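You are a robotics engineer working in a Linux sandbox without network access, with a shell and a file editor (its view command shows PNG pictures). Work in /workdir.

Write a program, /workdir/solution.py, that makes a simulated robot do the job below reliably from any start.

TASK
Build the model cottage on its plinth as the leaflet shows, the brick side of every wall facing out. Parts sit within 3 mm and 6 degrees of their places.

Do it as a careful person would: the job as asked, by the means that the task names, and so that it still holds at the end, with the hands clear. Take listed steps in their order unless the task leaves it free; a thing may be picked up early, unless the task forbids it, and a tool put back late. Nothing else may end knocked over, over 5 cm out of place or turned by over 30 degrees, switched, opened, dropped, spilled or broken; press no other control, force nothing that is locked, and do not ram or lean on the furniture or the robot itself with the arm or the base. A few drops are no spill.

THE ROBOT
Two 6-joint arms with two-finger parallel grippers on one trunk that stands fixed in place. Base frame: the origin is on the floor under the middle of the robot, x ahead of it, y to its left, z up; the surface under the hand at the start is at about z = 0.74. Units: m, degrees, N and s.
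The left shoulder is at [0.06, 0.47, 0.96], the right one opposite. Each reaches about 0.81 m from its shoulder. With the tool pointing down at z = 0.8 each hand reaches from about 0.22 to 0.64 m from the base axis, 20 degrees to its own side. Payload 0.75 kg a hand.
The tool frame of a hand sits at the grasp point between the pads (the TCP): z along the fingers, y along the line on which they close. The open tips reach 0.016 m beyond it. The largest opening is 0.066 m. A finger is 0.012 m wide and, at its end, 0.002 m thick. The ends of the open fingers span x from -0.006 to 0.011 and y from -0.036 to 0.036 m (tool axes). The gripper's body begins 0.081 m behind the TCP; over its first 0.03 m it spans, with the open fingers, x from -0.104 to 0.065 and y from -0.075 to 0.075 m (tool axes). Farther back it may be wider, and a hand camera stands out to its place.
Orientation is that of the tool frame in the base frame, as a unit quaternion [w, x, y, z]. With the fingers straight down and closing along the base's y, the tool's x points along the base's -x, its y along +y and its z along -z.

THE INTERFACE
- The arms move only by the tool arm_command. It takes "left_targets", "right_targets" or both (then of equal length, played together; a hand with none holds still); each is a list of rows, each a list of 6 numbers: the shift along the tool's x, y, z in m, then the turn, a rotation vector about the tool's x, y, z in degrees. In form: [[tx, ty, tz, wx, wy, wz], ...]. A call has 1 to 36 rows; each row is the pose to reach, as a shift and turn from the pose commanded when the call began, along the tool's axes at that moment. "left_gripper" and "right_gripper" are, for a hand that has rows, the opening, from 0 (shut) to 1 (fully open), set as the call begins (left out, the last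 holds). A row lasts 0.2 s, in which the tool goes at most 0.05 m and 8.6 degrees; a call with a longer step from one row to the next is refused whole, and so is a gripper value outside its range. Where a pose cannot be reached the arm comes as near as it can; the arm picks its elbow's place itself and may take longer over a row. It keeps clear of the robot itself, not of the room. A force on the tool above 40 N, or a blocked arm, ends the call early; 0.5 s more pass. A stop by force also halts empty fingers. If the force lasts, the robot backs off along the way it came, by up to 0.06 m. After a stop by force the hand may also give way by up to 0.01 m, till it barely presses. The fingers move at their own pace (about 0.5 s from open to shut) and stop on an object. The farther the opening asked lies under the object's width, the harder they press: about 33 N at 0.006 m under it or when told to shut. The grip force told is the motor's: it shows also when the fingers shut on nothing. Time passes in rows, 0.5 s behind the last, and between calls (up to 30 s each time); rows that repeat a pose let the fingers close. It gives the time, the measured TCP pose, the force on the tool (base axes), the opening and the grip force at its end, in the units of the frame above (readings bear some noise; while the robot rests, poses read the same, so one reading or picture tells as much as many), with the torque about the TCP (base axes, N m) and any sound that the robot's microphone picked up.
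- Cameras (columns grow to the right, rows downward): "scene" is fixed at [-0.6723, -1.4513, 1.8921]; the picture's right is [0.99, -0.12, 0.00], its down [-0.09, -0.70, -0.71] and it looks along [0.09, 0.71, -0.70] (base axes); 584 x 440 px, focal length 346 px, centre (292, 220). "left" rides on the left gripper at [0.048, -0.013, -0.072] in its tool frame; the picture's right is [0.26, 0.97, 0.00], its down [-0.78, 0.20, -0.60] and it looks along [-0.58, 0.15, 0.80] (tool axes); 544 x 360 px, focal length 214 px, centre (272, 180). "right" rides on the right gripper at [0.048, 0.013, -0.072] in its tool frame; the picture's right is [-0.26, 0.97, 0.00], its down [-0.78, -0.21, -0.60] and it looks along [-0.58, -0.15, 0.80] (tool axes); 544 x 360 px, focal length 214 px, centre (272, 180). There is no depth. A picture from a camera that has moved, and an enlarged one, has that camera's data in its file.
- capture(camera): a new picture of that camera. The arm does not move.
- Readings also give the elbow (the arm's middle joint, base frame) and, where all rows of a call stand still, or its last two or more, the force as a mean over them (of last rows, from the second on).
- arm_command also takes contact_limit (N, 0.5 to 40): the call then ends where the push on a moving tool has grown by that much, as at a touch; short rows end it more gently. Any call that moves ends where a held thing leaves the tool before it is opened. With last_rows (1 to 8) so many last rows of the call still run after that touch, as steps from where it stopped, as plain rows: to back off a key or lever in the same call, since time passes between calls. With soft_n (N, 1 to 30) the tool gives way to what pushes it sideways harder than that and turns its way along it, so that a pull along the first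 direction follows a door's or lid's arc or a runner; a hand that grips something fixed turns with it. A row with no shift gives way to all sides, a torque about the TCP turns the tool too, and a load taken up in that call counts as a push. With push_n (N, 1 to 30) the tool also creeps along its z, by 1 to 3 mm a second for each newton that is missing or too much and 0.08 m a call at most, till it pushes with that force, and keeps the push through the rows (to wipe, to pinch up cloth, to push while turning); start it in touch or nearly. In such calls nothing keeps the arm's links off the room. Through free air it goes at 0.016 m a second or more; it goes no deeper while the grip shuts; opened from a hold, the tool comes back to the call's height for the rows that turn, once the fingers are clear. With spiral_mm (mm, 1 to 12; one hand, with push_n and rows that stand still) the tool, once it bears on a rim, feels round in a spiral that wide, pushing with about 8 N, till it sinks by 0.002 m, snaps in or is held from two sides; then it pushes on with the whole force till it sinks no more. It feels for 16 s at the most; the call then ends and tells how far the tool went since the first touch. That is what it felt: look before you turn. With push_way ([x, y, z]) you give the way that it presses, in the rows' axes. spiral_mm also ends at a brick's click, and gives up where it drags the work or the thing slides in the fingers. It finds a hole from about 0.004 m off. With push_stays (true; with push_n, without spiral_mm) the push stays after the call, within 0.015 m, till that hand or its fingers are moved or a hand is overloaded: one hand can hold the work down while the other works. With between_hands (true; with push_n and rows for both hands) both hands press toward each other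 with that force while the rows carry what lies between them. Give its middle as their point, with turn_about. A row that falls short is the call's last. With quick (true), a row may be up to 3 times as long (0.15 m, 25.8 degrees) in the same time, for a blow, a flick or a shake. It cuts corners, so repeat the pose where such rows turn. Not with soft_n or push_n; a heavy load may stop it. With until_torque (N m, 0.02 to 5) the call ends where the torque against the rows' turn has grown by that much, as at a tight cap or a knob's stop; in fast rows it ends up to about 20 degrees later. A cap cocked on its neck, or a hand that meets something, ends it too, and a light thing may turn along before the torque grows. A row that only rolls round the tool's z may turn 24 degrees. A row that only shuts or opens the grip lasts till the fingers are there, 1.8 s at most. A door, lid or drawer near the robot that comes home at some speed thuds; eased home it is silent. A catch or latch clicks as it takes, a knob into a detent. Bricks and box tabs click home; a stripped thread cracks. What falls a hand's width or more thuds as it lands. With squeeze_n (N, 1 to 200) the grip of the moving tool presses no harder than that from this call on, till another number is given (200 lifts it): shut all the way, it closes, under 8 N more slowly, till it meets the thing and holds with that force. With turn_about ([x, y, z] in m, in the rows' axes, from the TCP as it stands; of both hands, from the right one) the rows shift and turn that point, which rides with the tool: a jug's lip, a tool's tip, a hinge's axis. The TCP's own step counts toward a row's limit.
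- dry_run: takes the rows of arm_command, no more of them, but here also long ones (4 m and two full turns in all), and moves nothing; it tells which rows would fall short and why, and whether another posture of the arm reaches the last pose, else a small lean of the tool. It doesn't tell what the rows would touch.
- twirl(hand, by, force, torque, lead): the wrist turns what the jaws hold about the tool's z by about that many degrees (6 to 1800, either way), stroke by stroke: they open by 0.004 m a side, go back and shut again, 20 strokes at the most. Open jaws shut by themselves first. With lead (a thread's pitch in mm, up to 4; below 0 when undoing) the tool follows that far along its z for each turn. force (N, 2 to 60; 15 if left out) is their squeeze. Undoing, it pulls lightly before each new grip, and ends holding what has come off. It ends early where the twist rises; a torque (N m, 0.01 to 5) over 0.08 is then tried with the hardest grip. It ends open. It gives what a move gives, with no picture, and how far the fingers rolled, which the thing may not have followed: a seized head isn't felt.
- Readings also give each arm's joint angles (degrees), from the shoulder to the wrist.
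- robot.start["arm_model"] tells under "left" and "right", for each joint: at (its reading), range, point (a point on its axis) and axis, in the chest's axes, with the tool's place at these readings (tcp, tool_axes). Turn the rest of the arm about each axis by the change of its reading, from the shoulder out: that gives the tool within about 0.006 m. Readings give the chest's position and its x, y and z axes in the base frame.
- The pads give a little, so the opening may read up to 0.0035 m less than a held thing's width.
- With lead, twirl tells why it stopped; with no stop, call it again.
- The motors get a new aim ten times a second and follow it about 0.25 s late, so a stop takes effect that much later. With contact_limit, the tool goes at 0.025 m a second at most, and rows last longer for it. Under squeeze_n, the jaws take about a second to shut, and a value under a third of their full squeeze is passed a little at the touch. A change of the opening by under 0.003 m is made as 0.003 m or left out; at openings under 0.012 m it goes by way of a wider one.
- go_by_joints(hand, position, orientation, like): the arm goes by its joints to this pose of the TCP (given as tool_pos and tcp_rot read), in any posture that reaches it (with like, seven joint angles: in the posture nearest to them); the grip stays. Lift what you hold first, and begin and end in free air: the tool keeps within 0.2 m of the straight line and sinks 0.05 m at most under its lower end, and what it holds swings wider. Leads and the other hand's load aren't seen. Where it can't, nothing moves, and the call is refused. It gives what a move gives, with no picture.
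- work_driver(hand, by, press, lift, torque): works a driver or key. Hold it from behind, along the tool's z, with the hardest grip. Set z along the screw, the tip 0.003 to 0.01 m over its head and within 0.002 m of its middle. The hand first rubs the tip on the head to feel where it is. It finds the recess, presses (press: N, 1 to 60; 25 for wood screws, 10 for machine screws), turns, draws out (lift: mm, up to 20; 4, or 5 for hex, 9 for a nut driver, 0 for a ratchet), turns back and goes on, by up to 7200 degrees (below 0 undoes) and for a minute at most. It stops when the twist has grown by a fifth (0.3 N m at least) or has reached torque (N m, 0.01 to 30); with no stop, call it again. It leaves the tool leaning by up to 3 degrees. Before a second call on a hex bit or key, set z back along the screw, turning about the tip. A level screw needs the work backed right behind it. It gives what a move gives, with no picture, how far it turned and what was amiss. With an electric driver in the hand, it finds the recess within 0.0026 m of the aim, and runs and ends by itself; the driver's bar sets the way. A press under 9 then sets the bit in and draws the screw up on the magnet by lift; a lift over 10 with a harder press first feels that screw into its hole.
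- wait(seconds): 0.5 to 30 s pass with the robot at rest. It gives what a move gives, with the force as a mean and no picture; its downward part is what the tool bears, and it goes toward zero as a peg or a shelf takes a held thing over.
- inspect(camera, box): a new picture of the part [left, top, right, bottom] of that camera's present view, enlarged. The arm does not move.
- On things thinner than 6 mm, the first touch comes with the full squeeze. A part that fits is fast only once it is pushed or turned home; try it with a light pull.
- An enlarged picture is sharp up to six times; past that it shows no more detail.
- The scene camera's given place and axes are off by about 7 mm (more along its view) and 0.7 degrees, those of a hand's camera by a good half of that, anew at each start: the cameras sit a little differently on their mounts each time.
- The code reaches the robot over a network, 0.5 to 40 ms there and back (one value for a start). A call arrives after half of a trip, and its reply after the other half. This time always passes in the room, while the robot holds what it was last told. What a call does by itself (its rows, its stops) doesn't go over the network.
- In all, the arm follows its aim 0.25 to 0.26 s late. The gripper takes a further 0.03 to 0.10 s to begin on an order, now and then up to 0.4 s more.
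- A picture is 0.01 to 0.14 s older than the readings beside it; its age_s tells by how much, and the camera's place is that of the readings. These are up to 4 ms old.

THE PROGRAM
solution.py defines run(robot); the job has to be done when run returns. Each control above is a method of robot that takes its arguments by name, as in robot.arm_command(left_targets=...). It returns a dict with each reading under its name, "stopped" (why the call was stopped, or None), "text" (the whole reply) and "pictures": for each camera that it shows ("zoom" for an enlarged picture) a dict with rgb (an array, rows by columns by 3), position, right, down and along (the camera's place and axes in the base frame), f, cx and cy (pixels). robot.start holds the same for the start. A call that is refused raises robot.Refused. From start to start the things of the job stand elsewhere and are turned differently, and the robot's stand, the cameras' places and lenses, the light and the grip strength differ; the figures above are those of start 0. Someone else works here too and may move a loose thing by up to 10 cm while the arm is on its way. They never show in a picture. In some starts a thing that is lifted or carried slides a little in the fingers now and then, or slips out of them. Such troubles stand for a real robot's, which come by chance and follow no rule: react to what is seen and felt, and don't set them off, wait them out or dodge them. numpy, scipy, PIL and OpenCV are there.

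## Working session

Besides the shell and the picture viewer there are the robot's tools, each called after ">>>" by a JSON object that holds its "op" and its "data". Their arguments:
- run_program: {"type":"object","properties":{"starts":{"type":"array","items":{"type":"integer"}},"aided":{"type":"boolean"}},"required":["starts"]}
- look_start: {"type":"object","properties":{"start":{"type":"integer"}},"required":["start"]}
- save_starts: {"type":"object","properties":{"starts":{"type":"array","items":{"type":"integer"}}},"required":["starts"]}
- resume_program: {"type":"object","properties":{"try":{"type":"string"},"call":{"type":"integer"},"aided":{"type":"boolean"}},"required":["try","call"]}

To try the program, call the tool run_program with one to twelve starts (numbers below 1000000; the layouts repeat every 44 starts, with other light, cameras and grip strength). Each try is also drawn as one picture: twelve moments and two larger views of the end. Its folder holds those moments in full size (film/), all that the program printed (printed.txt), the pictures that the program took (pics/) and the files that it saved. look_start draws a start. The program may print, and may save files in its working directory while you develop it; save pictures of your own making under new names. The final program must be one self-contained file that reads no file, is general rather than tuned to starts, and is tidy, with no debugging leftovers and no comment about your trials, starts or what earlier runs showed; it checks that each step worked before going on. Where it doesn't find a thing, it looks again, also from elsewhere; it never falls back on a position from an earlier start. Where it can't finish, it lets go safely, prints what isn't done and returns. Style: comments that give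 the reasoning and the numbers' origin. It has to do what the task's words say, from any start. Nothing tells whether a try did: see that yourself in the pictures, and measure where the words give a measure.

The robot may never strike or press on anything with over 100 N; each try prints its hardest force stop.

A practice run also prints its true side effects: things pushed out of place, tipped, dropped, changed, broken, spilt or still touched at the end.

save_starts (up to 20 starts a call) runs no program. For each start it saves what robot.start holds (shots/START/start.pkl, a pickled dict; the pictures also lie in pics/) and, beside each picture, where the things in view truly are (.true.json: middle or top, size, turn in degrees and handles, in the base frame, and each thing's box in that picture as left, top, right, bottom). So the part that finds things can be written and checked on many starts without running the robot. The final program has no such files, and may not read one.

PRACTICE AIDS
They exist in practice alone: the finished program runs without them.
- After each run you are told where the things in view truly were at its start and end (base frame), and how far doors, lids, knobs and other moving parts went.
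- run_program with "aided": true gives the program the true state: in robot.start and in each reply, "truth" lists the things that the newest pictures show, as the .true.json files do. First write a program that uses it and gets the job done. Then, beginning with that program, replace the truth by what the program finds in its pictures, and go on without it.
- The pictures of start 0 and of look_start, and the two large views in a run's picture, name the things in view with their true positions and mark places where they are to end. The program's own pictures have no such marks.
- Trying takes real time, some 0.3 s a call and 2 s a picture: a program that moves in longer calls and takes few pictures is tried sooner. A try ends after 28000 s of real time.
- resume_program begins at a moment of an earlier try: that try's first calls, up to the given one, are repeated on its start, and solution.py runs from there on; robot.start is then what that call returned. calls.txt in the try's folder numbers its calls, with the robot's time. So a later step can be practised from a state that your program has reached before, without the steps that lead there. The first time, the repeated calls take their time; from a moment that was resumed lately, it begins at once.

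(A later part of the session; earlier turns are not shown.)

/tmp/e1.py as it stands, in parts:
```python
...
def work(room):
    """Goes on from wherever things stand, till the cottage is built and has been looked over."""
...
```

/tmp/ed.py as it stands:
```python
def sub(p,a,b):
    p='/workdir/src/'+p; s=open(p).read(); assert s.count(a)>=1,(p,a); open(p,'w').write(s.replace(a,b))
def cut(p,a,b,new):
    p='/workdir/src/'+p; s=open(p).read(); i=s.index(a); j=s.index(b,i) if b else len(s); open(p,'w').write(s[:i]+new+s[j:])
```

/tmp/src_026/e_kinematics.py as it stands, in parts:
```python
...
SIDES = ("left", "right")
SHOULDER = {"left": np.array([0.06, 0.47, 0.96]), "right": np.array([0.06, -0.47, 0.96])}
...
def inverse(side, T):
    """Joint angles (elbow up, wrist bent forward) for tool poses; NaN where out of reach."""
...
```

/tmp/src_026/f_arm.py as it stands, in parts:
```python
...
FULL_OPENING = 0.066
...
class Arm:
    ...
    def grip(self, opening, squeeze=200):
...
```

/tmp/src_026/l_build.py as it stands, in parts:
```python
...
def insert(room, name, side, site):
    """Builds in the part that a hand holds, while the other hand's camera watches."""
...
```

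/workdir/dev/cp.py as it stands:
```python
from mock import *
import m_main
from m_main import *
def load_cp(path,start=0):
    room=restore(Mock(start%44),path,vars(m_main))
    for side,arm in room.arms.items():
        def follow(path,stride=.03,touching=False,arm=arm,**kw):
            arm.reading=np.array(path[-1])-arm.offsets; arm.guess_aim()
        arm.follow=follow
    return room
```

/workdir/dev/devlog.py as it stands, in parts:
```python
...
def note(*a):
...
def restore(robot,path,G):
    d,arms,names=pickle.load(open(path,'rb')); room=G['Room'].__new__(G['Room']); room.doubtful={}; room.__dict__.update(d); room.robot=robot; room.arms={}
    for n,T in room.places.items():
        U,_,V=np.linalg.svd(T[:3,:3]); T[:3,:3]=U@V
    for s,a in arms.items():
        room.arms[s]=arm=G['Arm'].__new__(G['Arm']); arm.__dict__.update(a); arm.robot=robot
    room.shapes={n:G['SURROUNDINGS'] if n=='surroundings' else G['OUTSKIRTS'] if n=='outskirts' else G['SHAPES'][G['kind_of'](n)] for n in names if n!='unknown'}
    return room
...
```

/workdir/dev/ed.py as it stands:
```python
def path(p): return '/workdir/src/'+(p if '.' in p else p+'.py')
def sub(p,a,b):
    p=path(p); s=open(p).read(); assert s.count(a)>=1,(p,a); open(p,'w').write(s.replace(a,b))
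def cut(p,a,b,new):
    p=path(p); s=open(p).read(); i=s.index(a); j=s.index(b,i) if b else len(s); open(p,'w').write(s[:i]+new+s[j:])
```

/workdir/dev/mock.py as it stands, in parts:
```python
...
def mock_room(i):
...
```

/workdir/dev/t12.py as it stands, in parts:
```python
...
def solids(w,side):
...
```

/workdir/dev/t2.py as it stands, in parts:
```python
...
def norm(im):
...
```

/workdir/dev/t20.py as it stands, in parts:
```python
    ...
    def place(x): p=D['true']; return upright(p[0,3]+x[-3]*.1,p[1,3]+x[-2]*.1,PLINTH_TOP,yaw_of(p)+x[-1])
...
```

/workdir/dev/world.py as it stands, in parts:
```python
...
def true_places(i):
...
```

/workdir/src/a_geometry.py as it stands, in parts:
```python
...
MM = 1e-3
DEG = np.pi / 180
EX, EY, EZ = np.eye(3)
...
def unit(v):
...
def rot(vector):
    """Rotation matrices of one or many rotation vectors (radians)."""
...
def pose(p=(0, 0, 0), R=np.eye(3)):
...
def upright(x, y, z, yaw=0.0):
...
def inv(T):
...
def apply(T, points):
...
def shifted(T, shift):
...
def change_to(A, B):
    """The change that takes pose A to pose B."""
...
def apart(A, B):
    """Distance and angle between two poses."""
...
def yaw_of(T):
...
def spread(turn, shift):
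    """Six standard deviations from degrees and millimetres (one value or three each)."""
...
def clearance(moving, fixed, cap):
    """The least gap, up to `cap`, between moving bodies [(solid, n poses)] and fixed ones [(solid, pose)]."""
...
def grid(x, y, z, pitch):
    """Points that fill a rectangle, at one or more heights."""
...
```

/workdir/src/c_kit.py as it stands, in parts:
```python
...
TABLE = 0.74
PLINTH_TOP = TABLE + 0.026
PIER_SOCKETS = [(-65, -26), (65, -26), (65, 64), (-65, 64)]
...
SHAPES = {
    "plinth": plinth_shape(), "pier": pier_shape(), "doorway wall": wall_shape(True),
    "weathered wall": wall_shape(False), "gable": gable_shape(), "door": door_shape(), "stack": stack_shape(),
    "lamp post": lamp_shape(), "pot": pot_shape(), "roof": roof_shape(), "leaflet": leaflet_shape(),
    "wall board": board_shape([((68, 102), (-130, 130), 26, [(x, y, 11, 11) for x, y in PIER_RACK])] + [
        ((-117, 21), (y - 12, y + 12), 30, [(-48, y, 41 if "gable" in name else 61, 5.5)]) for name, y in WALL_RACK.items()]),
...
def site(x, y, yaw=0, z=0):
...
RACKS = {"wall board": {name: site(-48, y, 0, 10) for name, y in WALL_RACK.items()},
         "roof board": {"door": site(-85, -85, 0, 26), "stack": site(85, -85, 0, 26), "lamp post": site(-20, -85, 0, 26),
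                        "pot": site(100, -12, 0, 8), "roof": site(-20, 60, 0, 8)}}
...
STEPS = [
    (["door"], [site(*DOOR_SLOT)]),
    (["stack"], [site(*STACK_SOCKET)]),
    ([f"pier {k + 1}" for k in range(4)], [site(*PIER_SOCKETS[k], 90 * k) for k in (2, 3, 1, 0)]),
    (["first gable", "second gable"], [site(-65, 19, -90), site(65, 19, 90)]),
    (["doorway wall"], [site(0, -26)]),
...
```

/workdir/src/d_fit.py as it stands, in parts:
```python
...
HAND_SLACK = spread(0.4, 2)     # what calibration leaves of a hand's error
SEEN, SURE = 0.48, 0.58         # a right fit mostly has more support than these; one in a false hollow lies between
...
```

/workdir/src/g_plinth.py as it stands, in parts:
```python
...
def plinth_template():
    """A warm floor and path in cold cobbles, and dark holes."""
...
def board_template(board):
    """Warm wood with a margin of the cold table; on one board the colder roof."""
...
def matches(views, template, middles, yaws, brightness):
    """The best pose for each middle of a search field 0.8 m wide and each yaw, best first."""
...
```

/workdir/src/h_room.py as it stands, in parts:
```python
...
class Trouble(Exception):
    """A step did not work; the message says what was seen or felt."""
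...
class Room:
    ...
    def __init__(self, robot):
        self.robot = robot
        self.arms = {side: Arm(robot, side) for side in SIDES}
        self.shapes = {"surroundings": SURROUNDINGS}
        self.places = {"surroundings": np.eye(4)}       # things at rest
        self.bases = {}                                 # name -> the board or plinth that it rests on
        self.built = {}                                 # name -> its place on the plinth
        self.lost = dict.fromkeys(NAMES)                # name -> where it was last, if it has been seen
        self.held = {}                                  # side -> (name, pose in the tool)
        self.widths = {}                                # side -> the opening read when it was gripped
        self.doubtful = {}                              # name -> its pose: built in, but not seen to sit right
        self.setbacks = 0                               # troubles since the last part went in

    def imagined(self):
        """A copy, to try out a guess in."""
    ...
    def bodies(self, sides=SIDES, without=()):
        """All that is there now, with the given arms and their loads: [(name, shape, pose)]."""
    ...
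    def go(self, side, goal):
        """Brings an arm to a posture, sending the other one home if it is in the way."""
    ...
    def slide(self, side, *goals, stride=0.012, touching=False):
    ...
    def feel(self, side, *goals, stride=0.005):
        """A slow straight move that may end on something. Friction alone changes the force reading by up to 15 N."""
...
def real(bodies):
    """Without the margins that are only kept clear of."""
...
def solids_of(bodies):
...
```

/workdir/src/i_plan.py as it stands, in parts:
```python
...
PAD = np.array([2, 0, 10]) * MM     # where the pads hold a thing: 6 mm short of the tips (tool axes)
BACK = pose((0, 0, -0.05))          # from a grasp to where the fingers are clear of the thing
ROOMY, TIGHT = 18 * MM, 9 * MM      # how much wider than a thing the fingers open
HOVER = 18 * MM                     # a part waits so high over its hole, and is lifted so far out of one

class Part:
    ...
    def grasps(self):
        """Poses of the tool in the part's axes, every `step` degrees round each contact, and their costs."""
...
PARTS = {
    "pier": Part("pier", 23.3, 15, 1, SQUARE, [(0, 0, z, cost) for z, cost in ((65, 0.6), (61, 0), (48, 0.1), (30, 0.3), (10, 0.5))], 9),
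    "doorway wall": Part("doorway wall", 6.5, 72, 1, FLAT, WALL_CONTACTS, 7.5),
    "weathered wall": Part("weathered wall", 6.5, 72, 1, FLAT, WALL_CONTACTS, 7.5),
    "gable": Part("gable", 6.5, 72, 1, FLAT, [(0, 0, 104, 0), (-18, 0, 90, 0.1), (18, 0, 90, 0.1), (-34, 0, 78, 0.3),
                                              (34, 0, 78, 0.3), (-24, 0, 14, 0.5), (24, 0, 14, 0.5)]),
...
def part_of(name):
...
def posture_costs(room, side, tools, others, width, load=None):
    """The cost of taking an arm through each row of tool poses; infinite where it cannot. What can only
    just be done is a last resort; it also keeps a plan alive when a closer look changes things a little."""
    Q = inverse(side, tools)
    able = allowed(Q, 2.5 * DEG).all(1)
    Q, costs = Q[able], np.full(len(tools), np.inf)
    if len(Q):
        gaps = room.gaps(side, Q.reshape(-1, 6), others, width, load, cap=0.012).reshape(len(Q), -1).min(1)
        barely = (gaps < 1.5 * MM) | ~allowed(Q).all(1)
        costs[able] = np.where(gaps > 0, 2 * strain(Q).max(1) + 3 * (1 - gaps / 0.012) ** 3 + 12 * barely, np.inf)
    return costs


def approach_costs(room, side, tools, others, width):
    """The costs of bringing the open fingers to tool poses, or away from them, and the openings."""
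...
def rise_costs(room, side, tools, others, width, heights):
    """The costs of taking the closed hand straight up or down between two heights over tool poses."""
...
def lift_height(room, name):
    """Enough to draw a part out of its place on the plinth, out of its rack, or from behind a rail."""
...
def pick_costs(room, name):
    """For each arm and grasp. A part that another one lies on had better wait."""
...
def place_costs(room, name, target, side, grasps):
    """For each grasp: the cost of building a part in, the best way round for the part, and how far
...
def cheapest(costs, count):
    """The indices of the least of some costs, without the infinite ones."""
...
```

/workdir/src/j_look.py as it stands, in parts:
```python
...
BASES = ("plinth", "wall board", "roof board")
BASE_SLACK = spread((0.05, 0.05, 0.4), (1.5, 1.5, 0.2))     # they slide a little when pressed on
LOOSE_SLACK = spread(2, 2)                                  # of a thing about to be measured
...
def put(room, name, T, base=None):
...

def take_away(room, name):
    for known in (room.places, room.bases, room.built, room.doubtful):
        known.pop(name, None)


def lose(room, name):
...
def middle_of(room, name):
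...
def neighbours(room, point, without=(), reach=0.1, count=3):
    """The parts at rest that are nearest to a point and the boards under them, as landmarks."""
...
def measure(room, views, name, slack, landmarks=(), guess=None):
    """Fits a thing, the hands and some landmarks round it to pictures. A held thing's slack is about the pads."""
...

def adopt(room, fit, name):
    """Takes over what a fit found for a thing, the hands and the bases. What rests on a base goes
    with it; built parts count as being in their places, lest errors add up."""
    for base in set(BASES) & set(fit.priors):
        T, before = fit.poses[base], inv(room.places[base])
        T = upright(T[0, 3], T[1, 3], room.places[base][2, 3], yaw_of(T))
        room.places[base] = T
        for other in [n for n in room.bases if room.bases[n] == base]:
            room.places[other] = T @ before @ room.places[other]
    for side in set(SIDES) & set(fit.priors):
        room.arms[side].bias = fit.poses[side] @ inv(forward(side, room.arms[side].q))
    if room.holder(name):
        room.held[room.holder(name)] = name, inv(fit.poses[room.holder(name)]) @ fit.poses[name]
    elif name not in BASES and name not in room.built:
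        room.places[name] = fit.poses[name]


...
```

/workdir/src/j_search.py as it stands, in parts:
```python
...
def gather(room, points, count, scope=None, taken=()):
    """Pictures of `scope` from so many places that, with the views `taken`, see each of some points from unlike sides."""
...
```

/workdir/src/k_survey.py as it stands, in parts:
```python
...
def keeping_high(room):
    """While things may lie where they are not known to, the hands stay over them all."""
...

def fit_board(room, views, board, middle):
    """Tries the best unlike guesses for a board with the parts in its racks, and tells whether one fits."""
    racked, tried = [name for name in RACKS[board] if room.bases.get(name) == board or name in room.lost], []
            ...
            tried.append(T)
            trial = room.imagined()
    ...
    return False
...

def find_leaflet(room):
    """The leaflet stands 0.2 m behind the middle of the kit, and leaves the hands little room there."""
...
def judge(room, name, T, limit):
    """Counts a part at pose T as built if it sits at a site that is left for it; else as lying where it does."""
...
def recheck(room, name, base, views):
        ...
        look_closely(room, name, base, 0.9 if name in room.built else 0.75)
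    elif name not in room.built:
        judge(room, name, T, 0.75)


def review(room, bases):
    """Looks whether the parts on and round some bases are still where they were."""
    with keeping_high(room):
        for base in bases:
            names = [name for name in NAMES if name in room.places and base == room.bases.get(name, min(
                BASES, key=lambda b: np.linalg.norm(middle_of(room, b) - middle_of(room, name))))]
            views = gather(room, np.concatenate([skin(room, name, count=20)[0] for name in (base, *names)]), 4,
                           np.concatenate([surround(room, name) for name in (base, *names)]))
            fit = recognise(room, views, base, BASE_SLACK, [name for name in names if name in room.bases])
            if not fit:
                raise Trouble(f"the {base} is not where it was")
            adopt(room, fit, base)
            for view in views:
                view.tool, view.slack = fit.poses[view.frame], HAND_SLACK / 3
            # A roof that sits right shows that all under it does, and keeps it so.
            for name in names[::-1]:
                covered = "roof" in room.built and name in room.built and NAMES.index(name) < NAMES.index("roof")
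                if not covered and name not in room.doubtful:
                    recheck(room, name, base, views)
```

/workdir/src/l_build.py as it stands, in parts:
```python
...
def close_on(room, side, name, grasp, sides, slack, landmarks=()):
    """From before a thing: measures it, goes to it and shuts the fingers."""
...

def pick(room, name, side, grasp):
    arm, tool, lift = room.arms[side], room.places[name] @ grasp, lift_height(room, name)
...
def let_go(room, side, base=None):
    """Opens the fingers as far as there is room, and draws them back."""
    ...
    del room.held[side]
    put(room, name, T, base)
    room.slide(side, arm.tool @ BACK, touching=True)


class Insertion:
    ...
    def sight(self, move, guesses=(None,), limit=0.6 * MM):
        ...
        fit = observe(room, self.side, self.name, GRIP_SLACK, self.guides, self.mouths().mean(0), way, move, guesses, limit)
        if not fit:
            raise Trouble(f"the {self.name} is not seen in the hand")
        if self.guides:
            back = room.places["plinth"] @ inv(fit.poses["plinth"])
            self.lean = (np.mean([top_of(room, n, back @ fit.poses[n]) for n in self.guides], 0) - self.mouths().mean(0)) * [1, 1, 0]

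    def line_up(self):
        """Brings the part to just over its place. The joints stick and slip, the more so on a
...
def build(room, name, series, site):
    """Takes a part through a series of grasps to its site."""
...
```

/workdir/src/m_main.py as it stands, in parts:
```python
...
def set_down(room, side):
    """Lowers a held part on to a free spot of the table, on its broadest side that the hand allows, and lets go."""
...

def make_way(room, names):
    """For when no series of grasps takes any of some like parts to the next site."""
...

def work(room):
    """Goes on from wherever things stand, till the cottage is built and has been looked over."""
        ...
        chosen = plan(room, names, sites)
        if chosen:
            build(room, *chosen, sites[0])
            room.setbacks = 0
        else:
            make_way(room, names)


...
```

```bash
cd /workdir; sed -i 's/# A roof that sits right shows that all under it does, and keeps it so./# What is under a roof that sits right has been checked before, and cannot have got out./' src/k_survey.py; cd dev; cat > u1.py <<'E'
from mock import *
from i_plan import *
for i in range(44):
    P,S=true_places(i); p=P['plinth']
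    far=max(min(np.linalg.norm((p@site(*s))[:2,3]-SHOULDER[side][:2]) for side in SIDES) for s in PIER_SOCKETS)
    piers=[(n,apply(P[n],S[n].middle)) for n in P if 'pier' in n]
    print(i,'plinth',p[:2,3].round(3),round(yaw_of(p)/DEG),'far %.3f'%far,' '.join('(%.2f,%.2f,%.3f|%.2f)'%(*m,min(np.linalg.norm(m[:2]-SHOULDER[s][:2]) for s in SIDES)) for n,m in piers))
E
python u1.py; python mont.py 3 /tmp/a.jpg ../shots/12/pics/*scene.png ../shots/39/pics/*scene.png ../shots/40/pics/*scene.png
```

```text
0 plinth [ 0.44 -0.04] -81 far 0.616 (0.37,0.15,0.794|0.45) (0.45,0.15,0.794|0.50) (0.47,0.26,0.791|0.46) (0.57,0.21,0.783|0.58)
1 plinth [ 0.41 -0.05] -94 far 0.621 (0.26,0.06,0.752|0.46) (0.35,0.08,0.771|0.49) (0.45,0.15,0.794|0.50) (0.55,0.05,0.752|0.65)
2 plinth [0.42 0.06] -95 far 0.622 (0.31,0.14,0.752|0.42) (0.37,0.25,0.794|0.38) (0.45,0.25,0.794|0.44) (0.57,0.24,0.783|0.56)
3 plinth [0.44 0.01] -90 far 0.611 (0.30,0.20,0.794|0.36) (0.37,0.14,0.783|0.45) (0.43,0.14,0.772|0.50) (0.62,0.28,0.752|0.59)
4 plinth [0.45 0.01] -95 far 0.609 (0.29,0.10,0.752|0.44) (0.37,0.20,0.794|0.41) (0.42,0.14,0.770|0.49) (0.58,0.19,0.783|0.59)
5 plinth [0.42 0.06] -90 far 0.633 (0.37,0.25,0.794|0.38) (0.39,0.20,0.783|0.43) (0.43,0.19,0.771|0.47) (0.57,0.21,0.783|0.57)
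6 plinth [ 0.54 -0.11] -91 far 0.694 (0.36,0.05,0.783|0.51) (0.43,-0.01,0.752|0.60) (0.52,0.04,0.783|0.63) (0.57,0.02,0.767|0.68)
7 plinth [0.41 0.01] -84 far 0.591 (0.29,0.11,0.752|0.42) (0.38,0.20,0.794|0.41) (0.44,0.16,0.791|0.49) (0.61,0.29,0.752|0.58)
8 plinth [0.43 0.01] -94 far 0.596 (0.30,0.20,0.794|0.36) (0.35,0.14,0.783|0.44) (0.45,0.20,0.794|0.47) (0.58,0.16,0.783|0.60)
9 plinth [0.42 0.1 ] -91 far 0.604 (0.28,0.19,0.752|0.35) (0.37,0.30,0.794|0.36) (0.46,0.22,0.770|0.47) (0.58,0.32,0.783|0.54)
10 plinth [ 0.44 -0.04] -98 far 0.646 (0.35,0.15,0.794|0.43) (0.49,0.08,0.771|0.58) (0.50,0.15,0.794|0.54) (0.60,0.10,0.783|0.65)
11 plinth [0.44 0.02] -100 far 0.607 (0.31,0.15,0.791|0.40) (0.38,0.19,0.794|0.42) (0.45,0.19,0.794|0.48) (0.52,0.20,0.794|0.53)
12 plinth [0.55 0.06] -87 far 0.725 (0.37,0.15,0.752|0.45) (0.47,0.17,0.771|0.50) (0.47,0.25,0.794|0.47) (0.68,0.32,0.783|0.64)
13 plinth [0.41 0.08] -93 far 0.611 (0.30,0.25,0.794|0.33) (0.37,0.25,0.794|0.38) (0.45,0.25,0.794|0.44) (0.57,0.22,0.783|0.57)
14 plinth [ 0.42 -0.05] -97 far 0.630 (0.30,0.15,0.794|0.40) (0.39,0.09,0.770|0.50) (0.45,0.15,0.794|0.50) (0.54,0.19,0.791|0.55)
15 plinth [ 0.41 -0.01] -89 far 0.583 (0.30,0.09,0.752|0.45) (0.37,0.20,0.794|0.41) (0.45,0.20,0.794|0.47) (0.56,0.12,0.783|0.61)
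16 plinth [ 0.49 -0.05] -96 far 0.683 (0.35,0.15,0.794|0.43) (0.42,0.15,0.794|0.48) (0.50,0.15,0.794|0.54) (0.57,0.07,0.768|0.65)
17 plinth [0.44 0.1 ] -83 far 0.620 (0.30,0.30,0.794|0.30) (0.39,0.24,0.769|0.41) (0.45,0.30,0.794|0.42) (0.57,0.32,0.783|0.53)
18 plinth [0.44 0.01] -84 far 0.619 (0.30,0.20,0.794|0.36) (0.36,0.14,0.770|0.45) (0.41,0.12,0.773|0.49) (0.58,0.26,0.783|0.57)
19 plinth [ 0.51 -0.04] -86 far 0.677 (0.41,0.14,0.794|0.48) (0.48,0.15,0.794|0.53) (0.52,0.09,0.771|0.60) (0.62,0.15,0.794|0.64)
20 plinth [0.43 0.  ] -85 far 0.607 (0.36,0.13,0.752|0.46) (0.37,0.20,0.794|0.41) (0.48,0.12,0.772|0.54) (0.57,0.17,0.783|0.59)
21 plinth [ 0.45 -0.01] -91 far 0.613 (0.32,0.24,0.791|0.34) (0.36,0.14,0.783|0.45) (0.44,0.12,0.768|0.51) (0.61,0.24,0.752|0.60)
22 plinth [ 0.53 -0.01] -88 far 0.670 (0.40,0.17,0.783|0.46) (0.49,0.13,0.765|0.55) (0.55,0.21,0.794|0.55) (0.62,0.20,0.794|0.62)
23 plinth [ 0.46 -0.04] -85 far 0.638 (0.42,0.14,0.794|0.48) (0.49,0.14,0.794|0.54) (0.54,0.18,0.791|0.56) (0.66,0.21,0.783|0.65)
24 plinth [0.4  0.03] -87 far 0.596 (0.30,0.20,0.794|0.36) (0.37,0.20,0.794|0.41) (0.45,0.20,0.794|0.47) (0.63,0.27,0.752|0.60)
25 plinth [0.43 0.05] -92 far 0.622 (0.30,0.25,0.794|0.33) (0.37,0.25,0.794|0.38) (0.45,0.18,0.769|0.49) (0.56,0.16,0.783|0.59)
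26 plinth [0.44 0.06] -97 far 0.634 (0.35,0.25,0.794|0.37) (0.47,0.17,0.773|0.51) (0.50,0.25,0.794|0.49) (0.62,0.24,0.783|0.61)
27 plinth [ 0.41 -0.09] -88 far 0.608 (0.30,0.10,0.794|0.44) (0.37,0.04,0.770|0.53) (0.45,0.10,0.794|0.53) (0.58,0.10,0.783|0.64)
28 plinth [0.4  0.01] -93 far 0.570 (0.30,0.20,0.794|0.36) (0.37,0.20,0.794|0.41) (0.45,0.13,0.771|0.51) (0.52,0.20,0.794|0.53)
29 plinth [ 0.44 -0.09] -76 far 0.630 (0.42,0.10,0.794|0.52) (0.50,0.10,0.794|0.57) (0.53,0.20,0.791|0.54) (0.63,0.10,0.783|0.68)
30 plinth [0.43 0.01] -82 far 0.611 (0.30,0.20,0.794|0.36) (0.37,0.20,0.794|0.41) (0.45,0.20,0.794|0.47) (0.58,0.20,0.783|0.58)
31 plinth [0.44 0.12] -90 far 0.608 (0.30,0.30,0.794|0.30) (0.37,0.30,0.794|0.36) (0.45,0.30,0.794|0.42) (0.54,0.34,0.791|0.49)
32 plinth [0.43 0.06] -92 far 0.632 (0.30,0.25,0.794|0.33) (0.37,0.25,0.794|0.38) (0.45,0.24,0.794|0.45) (0.62,0.29,0.752|0.59)
33 plinth [ 0.5  -0.03] -91 far 0.667 (0.29,0.15,0.783|0.40) (0.42,0.15,0.794|0.48) (0.50,0.09,0.773|0.58) (0.65,0.16,0.777|0.67)
34 plinth [ 0.44 -0.04] -100 far 0.645 (0.36,0.16,0.794|0.43) (0.43,0.09,0.771|0.53) (0.48,0.10,0.768|0.56) (0.61,0.08,0.783|0.67)
35 plinth [ 0.43 -0.1 ] -91 far 0.614 (0.29,0.00,0.752|0.52) (0.37,0.10,0.794|0.49) (0.47,0.03,0.770|0.60) (0.56,0.04,0.783|0.66)
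36 plinth [ 0.55 -0.03] -96 far 0.709 (0.40,0.14,0.794|0.47) (0.47,0.14,0.794|0.53) (0.55,0.15,0.794|0.58) (0.67,0.20,0.783|0.67)
37 plinth [ 0.53 -0.09] -90 far 0.694 (0.41,-0.01,0.752|0.58) (0.47,0.10,0.794|0.56) (0.55,0.10,0.794|0.61) (0.67,0.17,0.783|0.68)
38 plinth [ 0.44 -0.  ] -90 far 0.605 (0.31,0.10,0.752|0.45) (0.37,0.20,0.794|0.41) (0.45,0.20,0.794|0.47) (0.57,0.14,0.783|0.61)
39 plinth [ 0.47 -0.05] -83 far 0.645 (0.39,0.09,0.768|0.51) (0.42,0.15,0.794|0.48) (0.48,0.09,0.783|0.56) (0.67,0.22,0.752|0.66)
40 plinth [ 0.49 -0.09] -97 far 0.666 (0.35,-0.03,0.752|0.53) (0.42,0.10,0.794|0.52) (0.48,0.06,0.760|0.58) (0.66,0.12,0.752|0.70)
41 plinth [0.45 0.02] -95 far 0.614 (0.30,0.22,0.794|0.35) (0.34,0.14,0.755|0.43) (0.45,0.21,0.794|0.47) (0.61,0.26,0.783|0.59)
42 plinth [0.44 0.01] -90 far 0.611 (0.30,0.20,0.794|0.36) (0.44,0.14,0.772|0.50) (0.45,0.20,0.794|0.47) (0.56,0.14,0.783|0.60)
43 plinth [ 0.44 -0.09] -100 far 0.623 (0.30,0.10,0.794|0.44) (0.34,-0.01,0.752|0.54) (0.45,0.10,0.794|0.53) (0.55,0.17,0.791|0.58)
```

```bash
cd /workdir; ls runs/026_start40/ runs/026_start40/cp; tail -12 runs/026_start40/log.txt | cut -c1-200; ls runs/025_start39/ runs/025_start39/fits; grep -E "likeliest|views|judge" runs/025_start39/log.txt runs/026_start40/log.txt | cut -c1-170
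```

```text
runs/026_start40/:
calls.txt
cp
film
film.png
fits
log.txt
moves.txt
pics
printed.txt
solution.py

runs/026_start40/cp:
110.pkl
117.pkl
129.pkl
136.pkl
147.pkl
164.pkl
175.pkl
184.pkl
197.pkl
204.pkl
220.pkl
250.pkl
279.pkl
307.pkl
337.pkl
366.pkl
[1295  210]   fit99 pier 4 [('1', 0.63, 191), ('1', 0.64, 145), ('1', 0.75, 181), ('1', 0.78, 205)] {'wall bo': 0.58} moved [ 0.06 -0.17 -0.07  0.43 -0.55 -0.28]
[1296  211]   fit100 first gable [('1', 0.71, 127), ('1', 0.7, 83), ('1', 0.69, 205), ('1', 0.81, 90)] {'wall bo': 0.58} moved [ 0.01  0.24  0.04 -0.32 -0.25 -0.16]
[1297  212]   fit101 second gable [('1', 0.72, 107), ('1', 0.68, 104), ('1', 0.61, 250), ('1', 0.69, 69)] {'wall bo': 0.58} moved [-0.48  0.22  0.29 -0.07 -0.25 -0.65]
[1298  213]   fit102 doorway wall [('1', 0.66, 99), ('1', 0.67, 94), ('1', 0.68, 142), ('1', 0.74, 132)] {'wall bo': 0.58} moved [ 0.14 -0.06 -0.03  0.13  0.46 -0.57]
[1299  214]   fit103 weathered wall [('1', 0.61, 68), ('1', 0.64, 98), ('1', 0.79, 118), ('1', 0.76, 98)] {'wall bo': 0.58} moved [-0.14 -0.14  0.05  0.34  0.14 -0.83]
[1327  217]   fit104 roof board [('1', 0.68, 143), ('1', 0.65, 107), ('1', 0.72, 149), ('1', 0.71, 155)] {'roof': 0.7, 'lamp po': 0.73, 'pot': 0.68} moved [ 0.01 -0.   -0.08 -0.4  -0.51 -0.01]
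[1328  218]   fit105 roof [('1', 0.74, 194), ('1', 0.7, 186), ('1', 0.67, 243), ('1', 0.7, 250)] {'roof bo': 0.69} moved [ 0.07 -0.01  0.07  0.1   0.1   0.12]
[1329  219]   fit106 lamp post [('1', 0.68, 58), ('1', 0.8, 40), ('1', 0.74, 65), ('1', 0.73, 42)] {'roof bo': 0.69} moved [-0.42 -0.05  0.05  0.45 -0.02 -0.19]
[1330  219]   fit107 pot [('1', 0.63, 77), ('1', 0.72, 67), ('1', 0.68, 83), ('1', 0.67, 81)] {'roof bo': 0.7} moved [-0.01  0.71  0.16  0.1  -0.28  0.11]
[1330  219] checkpoint 366 before pier 4
[1330  220] TROUBLE no arm can both take the pier 4 and build it in
[1330  220] checkpoint 366 trouble
runs/025_start39/:
calls.txt
cp
film
film.png
fitted.pkl
log.txt
moves.txt
pics
printed.txt
solution.py
survey.pkl
runs/026_start40/log.txt:[ 278   43]   likeliest pier 1 [0.42 0.1  0.77] ['0.66/900/127', '0.53/901/53', '0.62/878/30', '0.52/879/22']
runs/026_start40/log.txt:[ 278   43]   views 3
runs/026_start40/log.txt:[ 313   47]   likeliest pier 1 [0.42 0.1  0.77] ['0.60/486/47', '0.41/507/24', '0.40/481/18', '0.46/444/6']
runs/026_start40/log.txt:[ 313   47]   views 4
runs/026_start40/log.txt:[ 324   58]   likeliest pier 2 [0.34 0.   0.75] ['0.72/953/182', '0.60/969/136', '0.56/1025/102', '0.65/982/75']
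runs/026_start40/log.txt:[ 324   58]   views 5
runs/026_start40/log.txt:[ 359   60]   likeliest pier 2 [0.34 0.   0.75] ['0.75/558/112', '0.52/565/71', '0.62/578/49', '0.53/679/42']
runs/026_start40/log.txt:[ 359   60]   views 6
runs/026_start40/log.txt:[ 368   70]   likeliest pier 3 [0.5  0.07 0.76] ['0.66/1134/141', '0.61/1203/135', '0.49/1082/125', '0.57/1192/89']
runs/026_start40/log.txt:[ 368   70]   views 7
runs/026_start40/log.txt:[ 403   73]   likeliest pier 3 [0.5  0.07 0.76] ['0.55/630/71', '0.57/684/66', '0.37/671/24', '0.38/663/33']
runs/026_start40/log.txt:[ 403   73]   views 8
runs/026_start40/log.txt:[ 416   85]   likeliest pier 4 [0.64 0.14 0.75] ['0.69/482/141', '0.61/534/103', '0.59/457/92', '0.72/358/66']
runs/026_start40/log.txt:[ 416   85]   views 9
runs/026_start40/log.txt:[ 447   88]   likeliest pier 4 [0.63 0.14 0.75] ['0.67/696/125', '0.42/711/74', '0.48/656/35', '0.43/739/54']
runs/026_start40/log.txt:[ 447   88]   views 10
runs/026_start40/log.txt:[ 447   88] judge pier 1 False [ -0.8    0.2    7.34 -50.88 124.15  -0.54]
runs/026_start40/log.txt:[ 447   88] judge pier 2 False [  -9.15  117.72 -114.98 -132.42   24.35  -12.81]
runs/026_start40/log.txt:[ 447   88] judge pier 3 False [ 73.56 -58.65 -54.94 -61.31 103.94  -6.53]
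runs/026_start40/log.txt:[ 447   88] judge pier 4 False [ 29.14  85.37 -20.56  73.93 169.49 -14.9 ]
runs/026_start40/log.txt:[ 500   90] judge door True [ 0.94 -0.48 -1.29  0.47  0.6  -0.06]
runs/026_start40/log.txt:[ 540   93] judge stack True [ 0.08  0.15 -2.56 -0.24 -0.4  -0.42]
runs/026_start40/log.txt:[ 608   97] judge pier 2 True [ 0.21  0.31 -0.25 -0.36  0.   -0.03]
runs/026_start40/log.txt:[ 677  102] judge pier 1 True [ 0.58  0.4   0.14  0.26  0.09 -0.12]
runs/026_start40/log.txt:[ 748  108] judge pier 3 True [-0.11 -0.04  0.23 -0.64 -0.18  0.36]
runs/026_start40/log.txt:[ 791  114] judge door True [-0.08  0.18  0.26 -0.09  0.02 -0.22]
runs/026_start40/log.txt:[ 792  115] judge stack True [-0.07  0.28 -0.29 -0.92 -0.53  0.81]
runs/026_start40/log.txt:[ 793  116] judge pier 1 True [-0.08  0.19  0.25 -0.   -0.03  0.24]
runs/026_start40/log.txt:[ 794  117] judge pier 2 True [-0.22  0.33 -0.22 -0.5  -0.55  0.05]
runs/026_start40/log.txt:[ 796  118] judge pier 3 True [-0.06  0.19  1.17 -0.48 -0.14  0.32]
runs/026_start40/log.txt:[ 909  137] judge door True [ 0.31  0.53  0.32 -0.35  0.34  0.16]
runs/026_start40/log.txt:[ 910  139] judge stack True [ 0.04  0.05  0.65 -0.38 -0.19  0.41]
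runs/026_start40/log.txt:[ 911  140] judge pier 1 True [ 0.15 -0.01 -0.17  0.17  0.43  0.14]
runs/026_start40/log.txt:[ 912  141] judge pier 2 True [-0.01  0.34 -0.18 -0.61 -0.28  0.18]
runs/026_start40/log.txt:[ 914  142] judge pier 3 True [-0.12  0.71  0.06 -1.05 -0.31 -0.04]
runs/026_start40/log.txt:[1027  160] judge door True [ 0.02 -0.31 -0.31  0.24  0.18 -0.13]
runs/026_start40/log.txt:[1029  161] judge stack True [-0.06  0.05 -0.9  -0.81 -0.35  0.51]
runs/026_start40/log.txt:[1030  163] judge pier 1 True [ 0.07  0.24 -0.47 -0.21  0.29  0.34]
runs/026_start40/log.txt:[1031  164] judge pier 2 True [ 0.03 -0.56  0.51  0.17 -0.07  0.25]
runs/026_start40/log.txt:[1032  165] judge pier 3 True [-0.04 -0.15 -0.03 -0.3  -0.63 -0.2 ]
runs/026_start40/log.txt:[1144  184] judge door True [-0.    0.62  0.31 -0.52  0.12  0.15]
runs/026_start40/log.txt:[1145  185] judge stack True [-0.16  0.04 -1.25 -0.76 -0.45  0.81]
runs/026_start40/log.txt:[1145  186] judge pier 1 True [ 0.1   0.28 -0.15 -0.16  0.19  0.38]
runs/026_start40/log.txt:[1146  187] judge pier 2 True [ 0.04  0.14  0.66 -0.35 -0.15  0.5 ]
runs/026_start40/log.txt:[1147  188] judge pier 3 True [-0.09  0.31 -0.21 -0.46 -0.18  0.16]
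runs/026_start40/log.txt:[1253  204] judge door True [-0.14 -0.19  0.44  0.19  0.17 -0.14]
runs/026_start40/log.txt:[1254  205] judge stack True [-0.01  0.12 -1.69 -0.87 -0.09  0.59]
runs/026_start40/log.txt:[1255  206] judge pier 1 True [-0.05  0.34 -0.1  -0.17  0.15  0.23]
runs/026_start40/log.txt:[1255  206] judge pier 2 True [-0.3   0.1  -0.21 -0.41 -0.63  0.33]
runs/026_start40/log.txt:[1256  207] judge pier 3 True [ 0.03 -0.08  1.33 -0.1  -0.09  0.17]ls: cannot access 'runs/025_start39/fits': No such file or directory
```

```bash
cd /workdir/dev; cat > u2.py <<'E'
from cp import *
import sys
room=load_cp('/workdir/runs/026_start40/cp/220.pkl',40)
def test(room,name):
    T=room.places[name]; sh=room.shapes[name]; print('pier',apply(T,sh.middle),'axis',T[:3,2],'to shoulder',unit(SHOULDER['left'][:2]-T[:2,3]), 'leaflet',room.places['leaflet'][:2,3],'board',room.places['wall board'][:2,3])
    for d in (0,-15,15,-30,30,-45,45,-60,60,90):
        r=room.imagined(); c=apply(T,sh.middle); r.places[name]=pose(c,rot(EZ*d*DEG))@pose(-c)@T
        p=pick_costs(r,name); s,k=np.unravel_index(p.argmin(),p.shape); g=part_of(name).grasps[0][k]
        print(d,round(p.min(),1),np.isfinite(p).sum(),SIDES[s],apply(g,PAD)/MM,(r.places[name]@g)[:3,2], 'gap',clearance(solids_of([(name,sh,shifted(r.places[name],EZ*.002)[None])]),solids_of(real(r.bodies((),[name]))),.03)/MM)
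test(room,'pier 4')
room=mock_room(39); test(room,'pier 4')
E
OMP_NUM_THREADS=1 python u2.py; cp ../runs/026_start40/fits/009.jpg /tmp/a.jpg
```

```text
pier [0.66 0.12 0.75] axis [ 0.85 -0.53  0.01] to shoulder [-0.86  0.5 ] leaflet [ 0.75 -0.14] board [0.46 0.19]
0 25.3 1 left [ 0.  0. 61.] [ 0.6  -0.39 -0.7 ] gap [14.88]
-15 inf 0 left [ 0.  0. 65.] [ 0.56 -0.58  0.59] gap [20.23]
15 4.1 5 left [ 0.  0. 30.] [ 0.56 -0.19 -0.8 ] gap [12.37]
-30 5.1 1 left [ 0.  0. 10.] [ 0.27 -0.53 -0.8 ] gap [28.06]
30 23.5 3 left [ 0.  0. 30.] [ 0.59 -0.04 -0.8 ] gap [12.85]
-45 inf 0 left [ 0.  0. 65.] [ 0.19 -0.78  0.59] gap [30.]
45 25.1 1 left [ 0.  0. 10.] [ 0.7   0.15 -0.7 ] gap [12.25]
-60 inf 0 left [ 0.  0. 65.] [-0.02 -0.8   0.59] gap [30.]
60 inf 0 left [ 0.  0. 65.] [0.7  0.39 0.59] gap [14.05]
90 inf 0 left [ 0.  0. 65.] [0.42 0.69 0.59] gap [26.05]
pier [0.67 0.22 0.75] axis [-0.09 -1.    0.  ] to shoulder [-0.94  0.34] leaflet [ 0.65 -0.04] board [0.46 0.23]
0 inf 0 left [ 0.  0. 65.] [-0.07 -0.81 -0.59] gap [-2.86]
-15 inf 0 left [ 0.  0. 65.] [-0.28 -0.76 -0.59] gap [-1.93]
15 inf 0 left [ 0.  0. 65.] [ 0.14 -0.8  -0.59] gap [-3.8]
-30 inf 0 left [ 0.  0. 65.] [-0.46 -0.66 -0.59] gap [-1.11]
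30 17.9 3 left [ 0.  0. 10.] [ 0.19 -0.41 -0.89] gap [-3.2]
-45 inf 0 left [ 0.  0. 65.] [-0.62 -0.52 -0.59] gap [8.86]
45 2.6 4 left [ 0.  0. 30.] [ 0.38 -0.45 -0.81] gap [0.41]
-60 inf 0 left [ 0.  0. 65.] [-0.73 -0.34 -0.59] gap [18.46]
60 23.4 1 left [ 0.  0. 48.] [ 0.37 -0.26 -0.89] gap [6.79]
90 1.7 8 left [ 0.  0. 10.] [ 0.45 -0.04 -0.89] gap [20.88]
```

View /tmp/a.jpg

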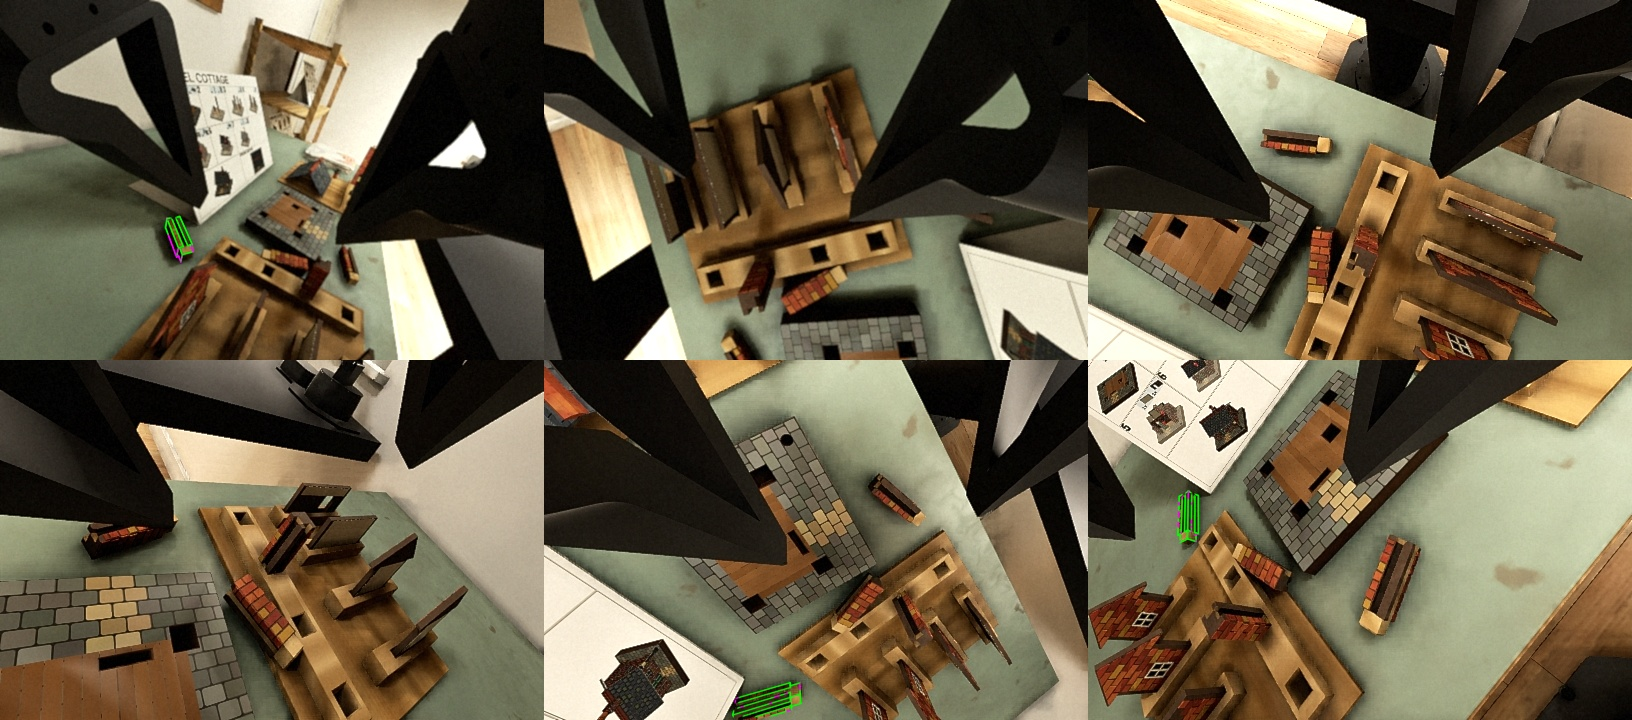

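```bash
cd /workdir; cat > /tmp/e.py <<'E'
import sys; sys.path.insert(0,'/workdir/dev')
from ed import *
sub('i_plan','''HOVER = 18 * MM ''','''BARELY = 12                         # the cost of what can only just be done; an easy move costs under 1
HOVER = 18 * MM ''')
sub('i_plan','+ 12 * barely','+ BARELY * barely')
sub('h_room','''        self.setbacks = 0  ''','''        self.pulled = False                             # whether the plinth has been drawn nearer
        self.setbacks = 0  ''')
cut('j_look','def adopt(','    for side in set(SIDES) & set(fit.priors)','''def move_base(room, base, T):
    """Takes a base to lie flat at a pose, and what rests on it to have gone with it."""
    before = room.places[base]
    room.places[base] = upright(T[0, 3], T[1, 3], before[2, 3], yaw_of(T))
    for name in [name for name in room.bases if room.bases[name] == base]:
        room.places[name] = room.places[base] @ inv(before) @ room.places[name]


def adopt(room, fit, name):
    """Takes over what a fit found for a thing, the hands and the bases. Built parts count as
    being in their places, lest errors add up."""
    for base in set(BASES) & set(fit.priors):
        move_base(room, base, fit.poses[base])
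''')
cut('k_survey','def fit_board(','def find_leaflet','''def find_base(room, base, middle, yaws, riders):
    """Looks for a base round a spot, with the parts on it (name -> pose); tells whether it is there."""
    views, tried = gather(room, np.r_[middle, TABLE] + grid((-0.18, 0.18), (-0.18, 0.18), 0.01, 0.045), 3), []
    template, top, brightness = (plinth_template(), PLINTH_TOP, 0.5) if base == "plinth" else (board_template(base), TABLE + 0.008, 0)
    for T in matches(views, template, [(*middle, top)], yaws, brightness):
        if len(tried) < 4 and all(apart(T, G)[0] > 0.03 or apart(T, G)[1] > 15 * DEG for G in tried):
            tried.append(T)
            trial = room.imagined()
            put(trial, base, shifted(T, -EZ * SHAPES[base].solids[0].corners[:, 2].max()))
            for name in riders:
                put(trial, name, trial.places[base] @ riders[name], base)
            fit = measure(trial, views, base, spread((0.05, 0.05, 2), (5, 5, 0.2)), [*riders] + ["plinth"] * (base != "plinth"))
            support = np.mean([support for support, count in map(fit.support, (base, *riders)) if count])
            note(base, round(support, 2), fit.poses[base][:3, 3])  # DEV
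            if support > SEEN:
                room.__dict__.update(trial.__dict__)
                adopt(room, fit, base)
                return True
    return False


def find_board(room, board):
    """The boards lie at the two sides of the plinth; the one with the walls is looked for on the left first."""
    ways = np.array([0.28, -0.28] * 2) * (1 if board == "wall board" else -1)
    if not any(find_base(room, board, room.places["plinth"][:2, 3] + (0, way), np.arange(0, 360, 3) * DEG, RACKS[board]) for way in ways):
        raise Trouble(f"the {board} is not found")


def find_again(room, base):
    """For a base that has been moved."""
    T = room.places[base]
    riders = {name: inv(T) @ room.places[name] for name in room.bases if room.bases[name] == base}
    if not find_base(room, base, T[:2, 3], yaw_of(T) + np.arange(-45, 46, 3) * DEG, riders):
        raise Trouble(f"the {base} is not where it was")


''')
sub('k_survey','''            if not fit:
                raise Trouble(f"the {base} is not where it was")
            adopt(room, fit, base)
            for view in views:
                view.tool, view.slack = fit.poses[view.frame], HAND_SLACK / 3
''','''            if not fit:
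                find_again(room, base)
                fit = measure(room, views, base, BASE_SLACK, [name for name in names if name in room.bases])
            adopt(room, fit, base)
            for view in views:
                view.tool, view.slack = fit.poses[view.frame], HAND_SLACK / 3
''')
cut('l_build','def pick(','    take_away(room, name)','''def take_hold(room, name, side, grasp, width):
    """Grips a thing at rest, which takes up so much room between the fingers."""
    tool = room.places[name] @ grasp
    room.arms[side].grip(approach_costs(room, side, tool[None], room.bodies((), [name]), width)[1][0])
    room.go(side, inverse(side, tool @ BACK))
    close_on(room, side, name, grasp, [side], LOOSE_SLACK, neighbours(room, middle_of(room, name), [name]))


def pick(room, name, side, grasp):
    arm, lift = room.arms[side], lift_height(room, name)
    take_hold(room, name, side, grasp, part_of(name).width)
''')
sub('l_build','''    put(room, name, T, base)
    room.slide(side, arm.tool @ BACK, touching=True)
''','''    if name not in room.built:
        put(room, name, T, base)
    room.slide(side, arm.tool @ BACK, touching=True)


def swivel(room, name):
    """A loose part that no arm can well take as it lies turns to the pads when they shut on it
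    askew. Does that if it helps, and tells whether it did."""
    part, T, others = part_of(name), room.places[name], room.bodies((), [name])
    in_a_hole = clearance(solids_of([(name, part.shape, T[None])]), solids_of(others), 0.01)[0] < -5 * MM
    if in_a_hole or pick_costs(room, name).min() < BARELY:
        return False
    pads, options = T @ part.grasps[0] @ pose(PAD), []
    for side, angle in itertools.product(SIDES, np.array([-45, -30, -15, 15, 30, 45]) * DEG):
        tools = pose(pads[:, :3, 3], rot(EZ * angle) @ pads[:, :3, :3]) @ pose(-PAD)
        width = min((part.width + 0.02 * abs(np.sin(angle))) / np.cos(angle), FULL_OPENING - TIGHT)     # pads 20 mm wide
        costs = (approach_costs(room, side, tools, others + [(name, part.shape, T)], width)[0] + part.grasps[1] + 3 * abs(angle) +
                 0.5 * rise_costs(room, side, tools, others, part.width, (0, lift_height(room, name))))
        options.append((costs.min(), side, inv(T) @ tools[costs.argmin()], width))
    cost, side, grasp, width = min(options, key=lambda option: option[0])
    note("swivel", name, cost, side, width, (T @ grasp)[:3, 2], apply(grasp, PAD) / MM)  # DEV
    if cost < BARELY:
        take_hold(room, name, side, grasp, width)
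        note("swivelled", room.arms[side].width, room.arms[side].force)  # DEV
        let_go(room, side)
        lose(room, name)
    return cost < BARELY


def pull_plinth(room, name, site):
    """If no arm can well bring a part to its site, draws the plinth nearer by the foot of its stack; just once,
    and by 40 mm, as nothing may end 5 cm out of place. Tells whether it did."""
    grasps, stack, shift = part_of(name).grasps[0], PARTS["stack"], -0.04 * EX
    if room.pulled or "stack" not in room.built or any(
            place_costs(room, name, room.places["plinth"] @ site, side, grasps)[0].min() < BARELY for side in SIDES):
        return False
    grasps, after = stack.grasps[0][(stack.grasps[0] @ np.r_[PAD, 1])[:, 2] < 0.04], room.imagined()
    move_base(after, "plinth", shifted(room.places["plinth"], shift))
    costs = np.array([sum(approach_costs(r, side, r.places["stack"] @ grasps, r.bodies((), ["stack"]), stack.width)[0]
                          for r in (room, after)) for side in SIDES])
    for k, i in cheapest(costs, 1):
        arm, room.pulled = room.arms[SIDES[k]], True
        take_hold(room, "stack", arm.side, grasps[i], stack.width)
        before = arm.tool
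        try:
            room.feel(arm.side, shifted(before, shift))
            note("pulled", costs[k, i], change_to(before, arm.tool) / spread(1, 1), arm.force)  # DEV
        finally:
            move_base(room, "plinth", shifted(room.places["plinth"], (arm.tool - before)[:3, 3]))
            let_go(room, arm.side)
        with keeping_high(room):
            find_again(room, "plinth")
        review(room, BASES[:2])
    return room.pulled
''')
cut('m_main','def make_way(','def work(','''def make_way(room, names, site):
    """For when no series of grasps takes any of some like parts to the next site."""
    for side in list(room.held):
        return set_down(room, side)
    for name in names:
        T = room.places[name]
        if judge(room, name, T, 2):     # walled in a little off its place, or seen badly: it has to do
            room.doubtful[name] = T
            return None
    if not (pull_plinth(room, names[0], site) or any(swivel(room, name) for name in names)):
        raise Trouble(f"no arm can both take the {names[0]} and build it in")


''')
sub('m_main','''        if chosen:
            build(room, *chosen, sites[0])
            room.setbacks = 0
        else:
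            make_way(room, names)
''','''        if not chosen:
            make_way(room, names, sites[0])
        elif room.held or not swivel(room, chosen[0]):
            build(room, *chosen, sites[0])
            room.setbacks = 0
''')
sub('../dev/devlog.py',"room.doubtful={};","room.doubtful={}; room.pulled=False;")
E
python /tmp/e.py; cd dev; cat > u3.py <<'E'
from cp import *
for sh in (0,.03,.035,.04):
    room=mock_room(12); P=room.places['plinth']=shifted(room.places['plinth'],-EX*sh)
    for n in [n for n in room.places if 'pier' in n]: del room.places[n]
    line=''
    for names,sites in STEPS:
        for n,s in zip(names,sites):
            c=[place_costs(room,n,P@s,side,part_of(n).grasps[0])[0].min() for side in SIDES]
            line+=f'{n[:6]} {min(c):.1f}  '; put(room,n,P@s)
    print(sh,line,flush=True)
E
OMP_NUM_THREADS=1 python u3.py
```

```text
0 door 0.1  stack 0.5  pier 1 inf  pier 2 0.3  pier 3 0.3  pier 4 0.0  first  0.2  second 0.6  doorwa 0.4  weathe 5.0  roof 0.4  lamp p 0.1  pot 1.0  
0.03 door 0.0  stack 0.4  pier 1 inf  pier 2 0.2  pier 3 0.2  pier 4 0.0  first  0.1  second 0.6  doorwa 0.4  weathe 4.2  roof 0.2  lamp p 0.1  pot 0.9  
0.035 door 0.0  stack 0.4  pier 1 inf  pier 2 0.2  pier 3 0.2  pier 4 0.0  first  0.1  second 0.6  doorwa 0.4  weathe 3.7  roof 0.2  lamp p 0.1  pot 0.9  
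0.04 door 0.0  stack 0.4  pier 1 inf  pier 2 0.2  pier 3 0.2  pier 4 0.0  first  0.1  second 0.6  doorwa 0.4  weathe 3.3  roof 0.2  lamp p 0.1  pot 0.9  
```

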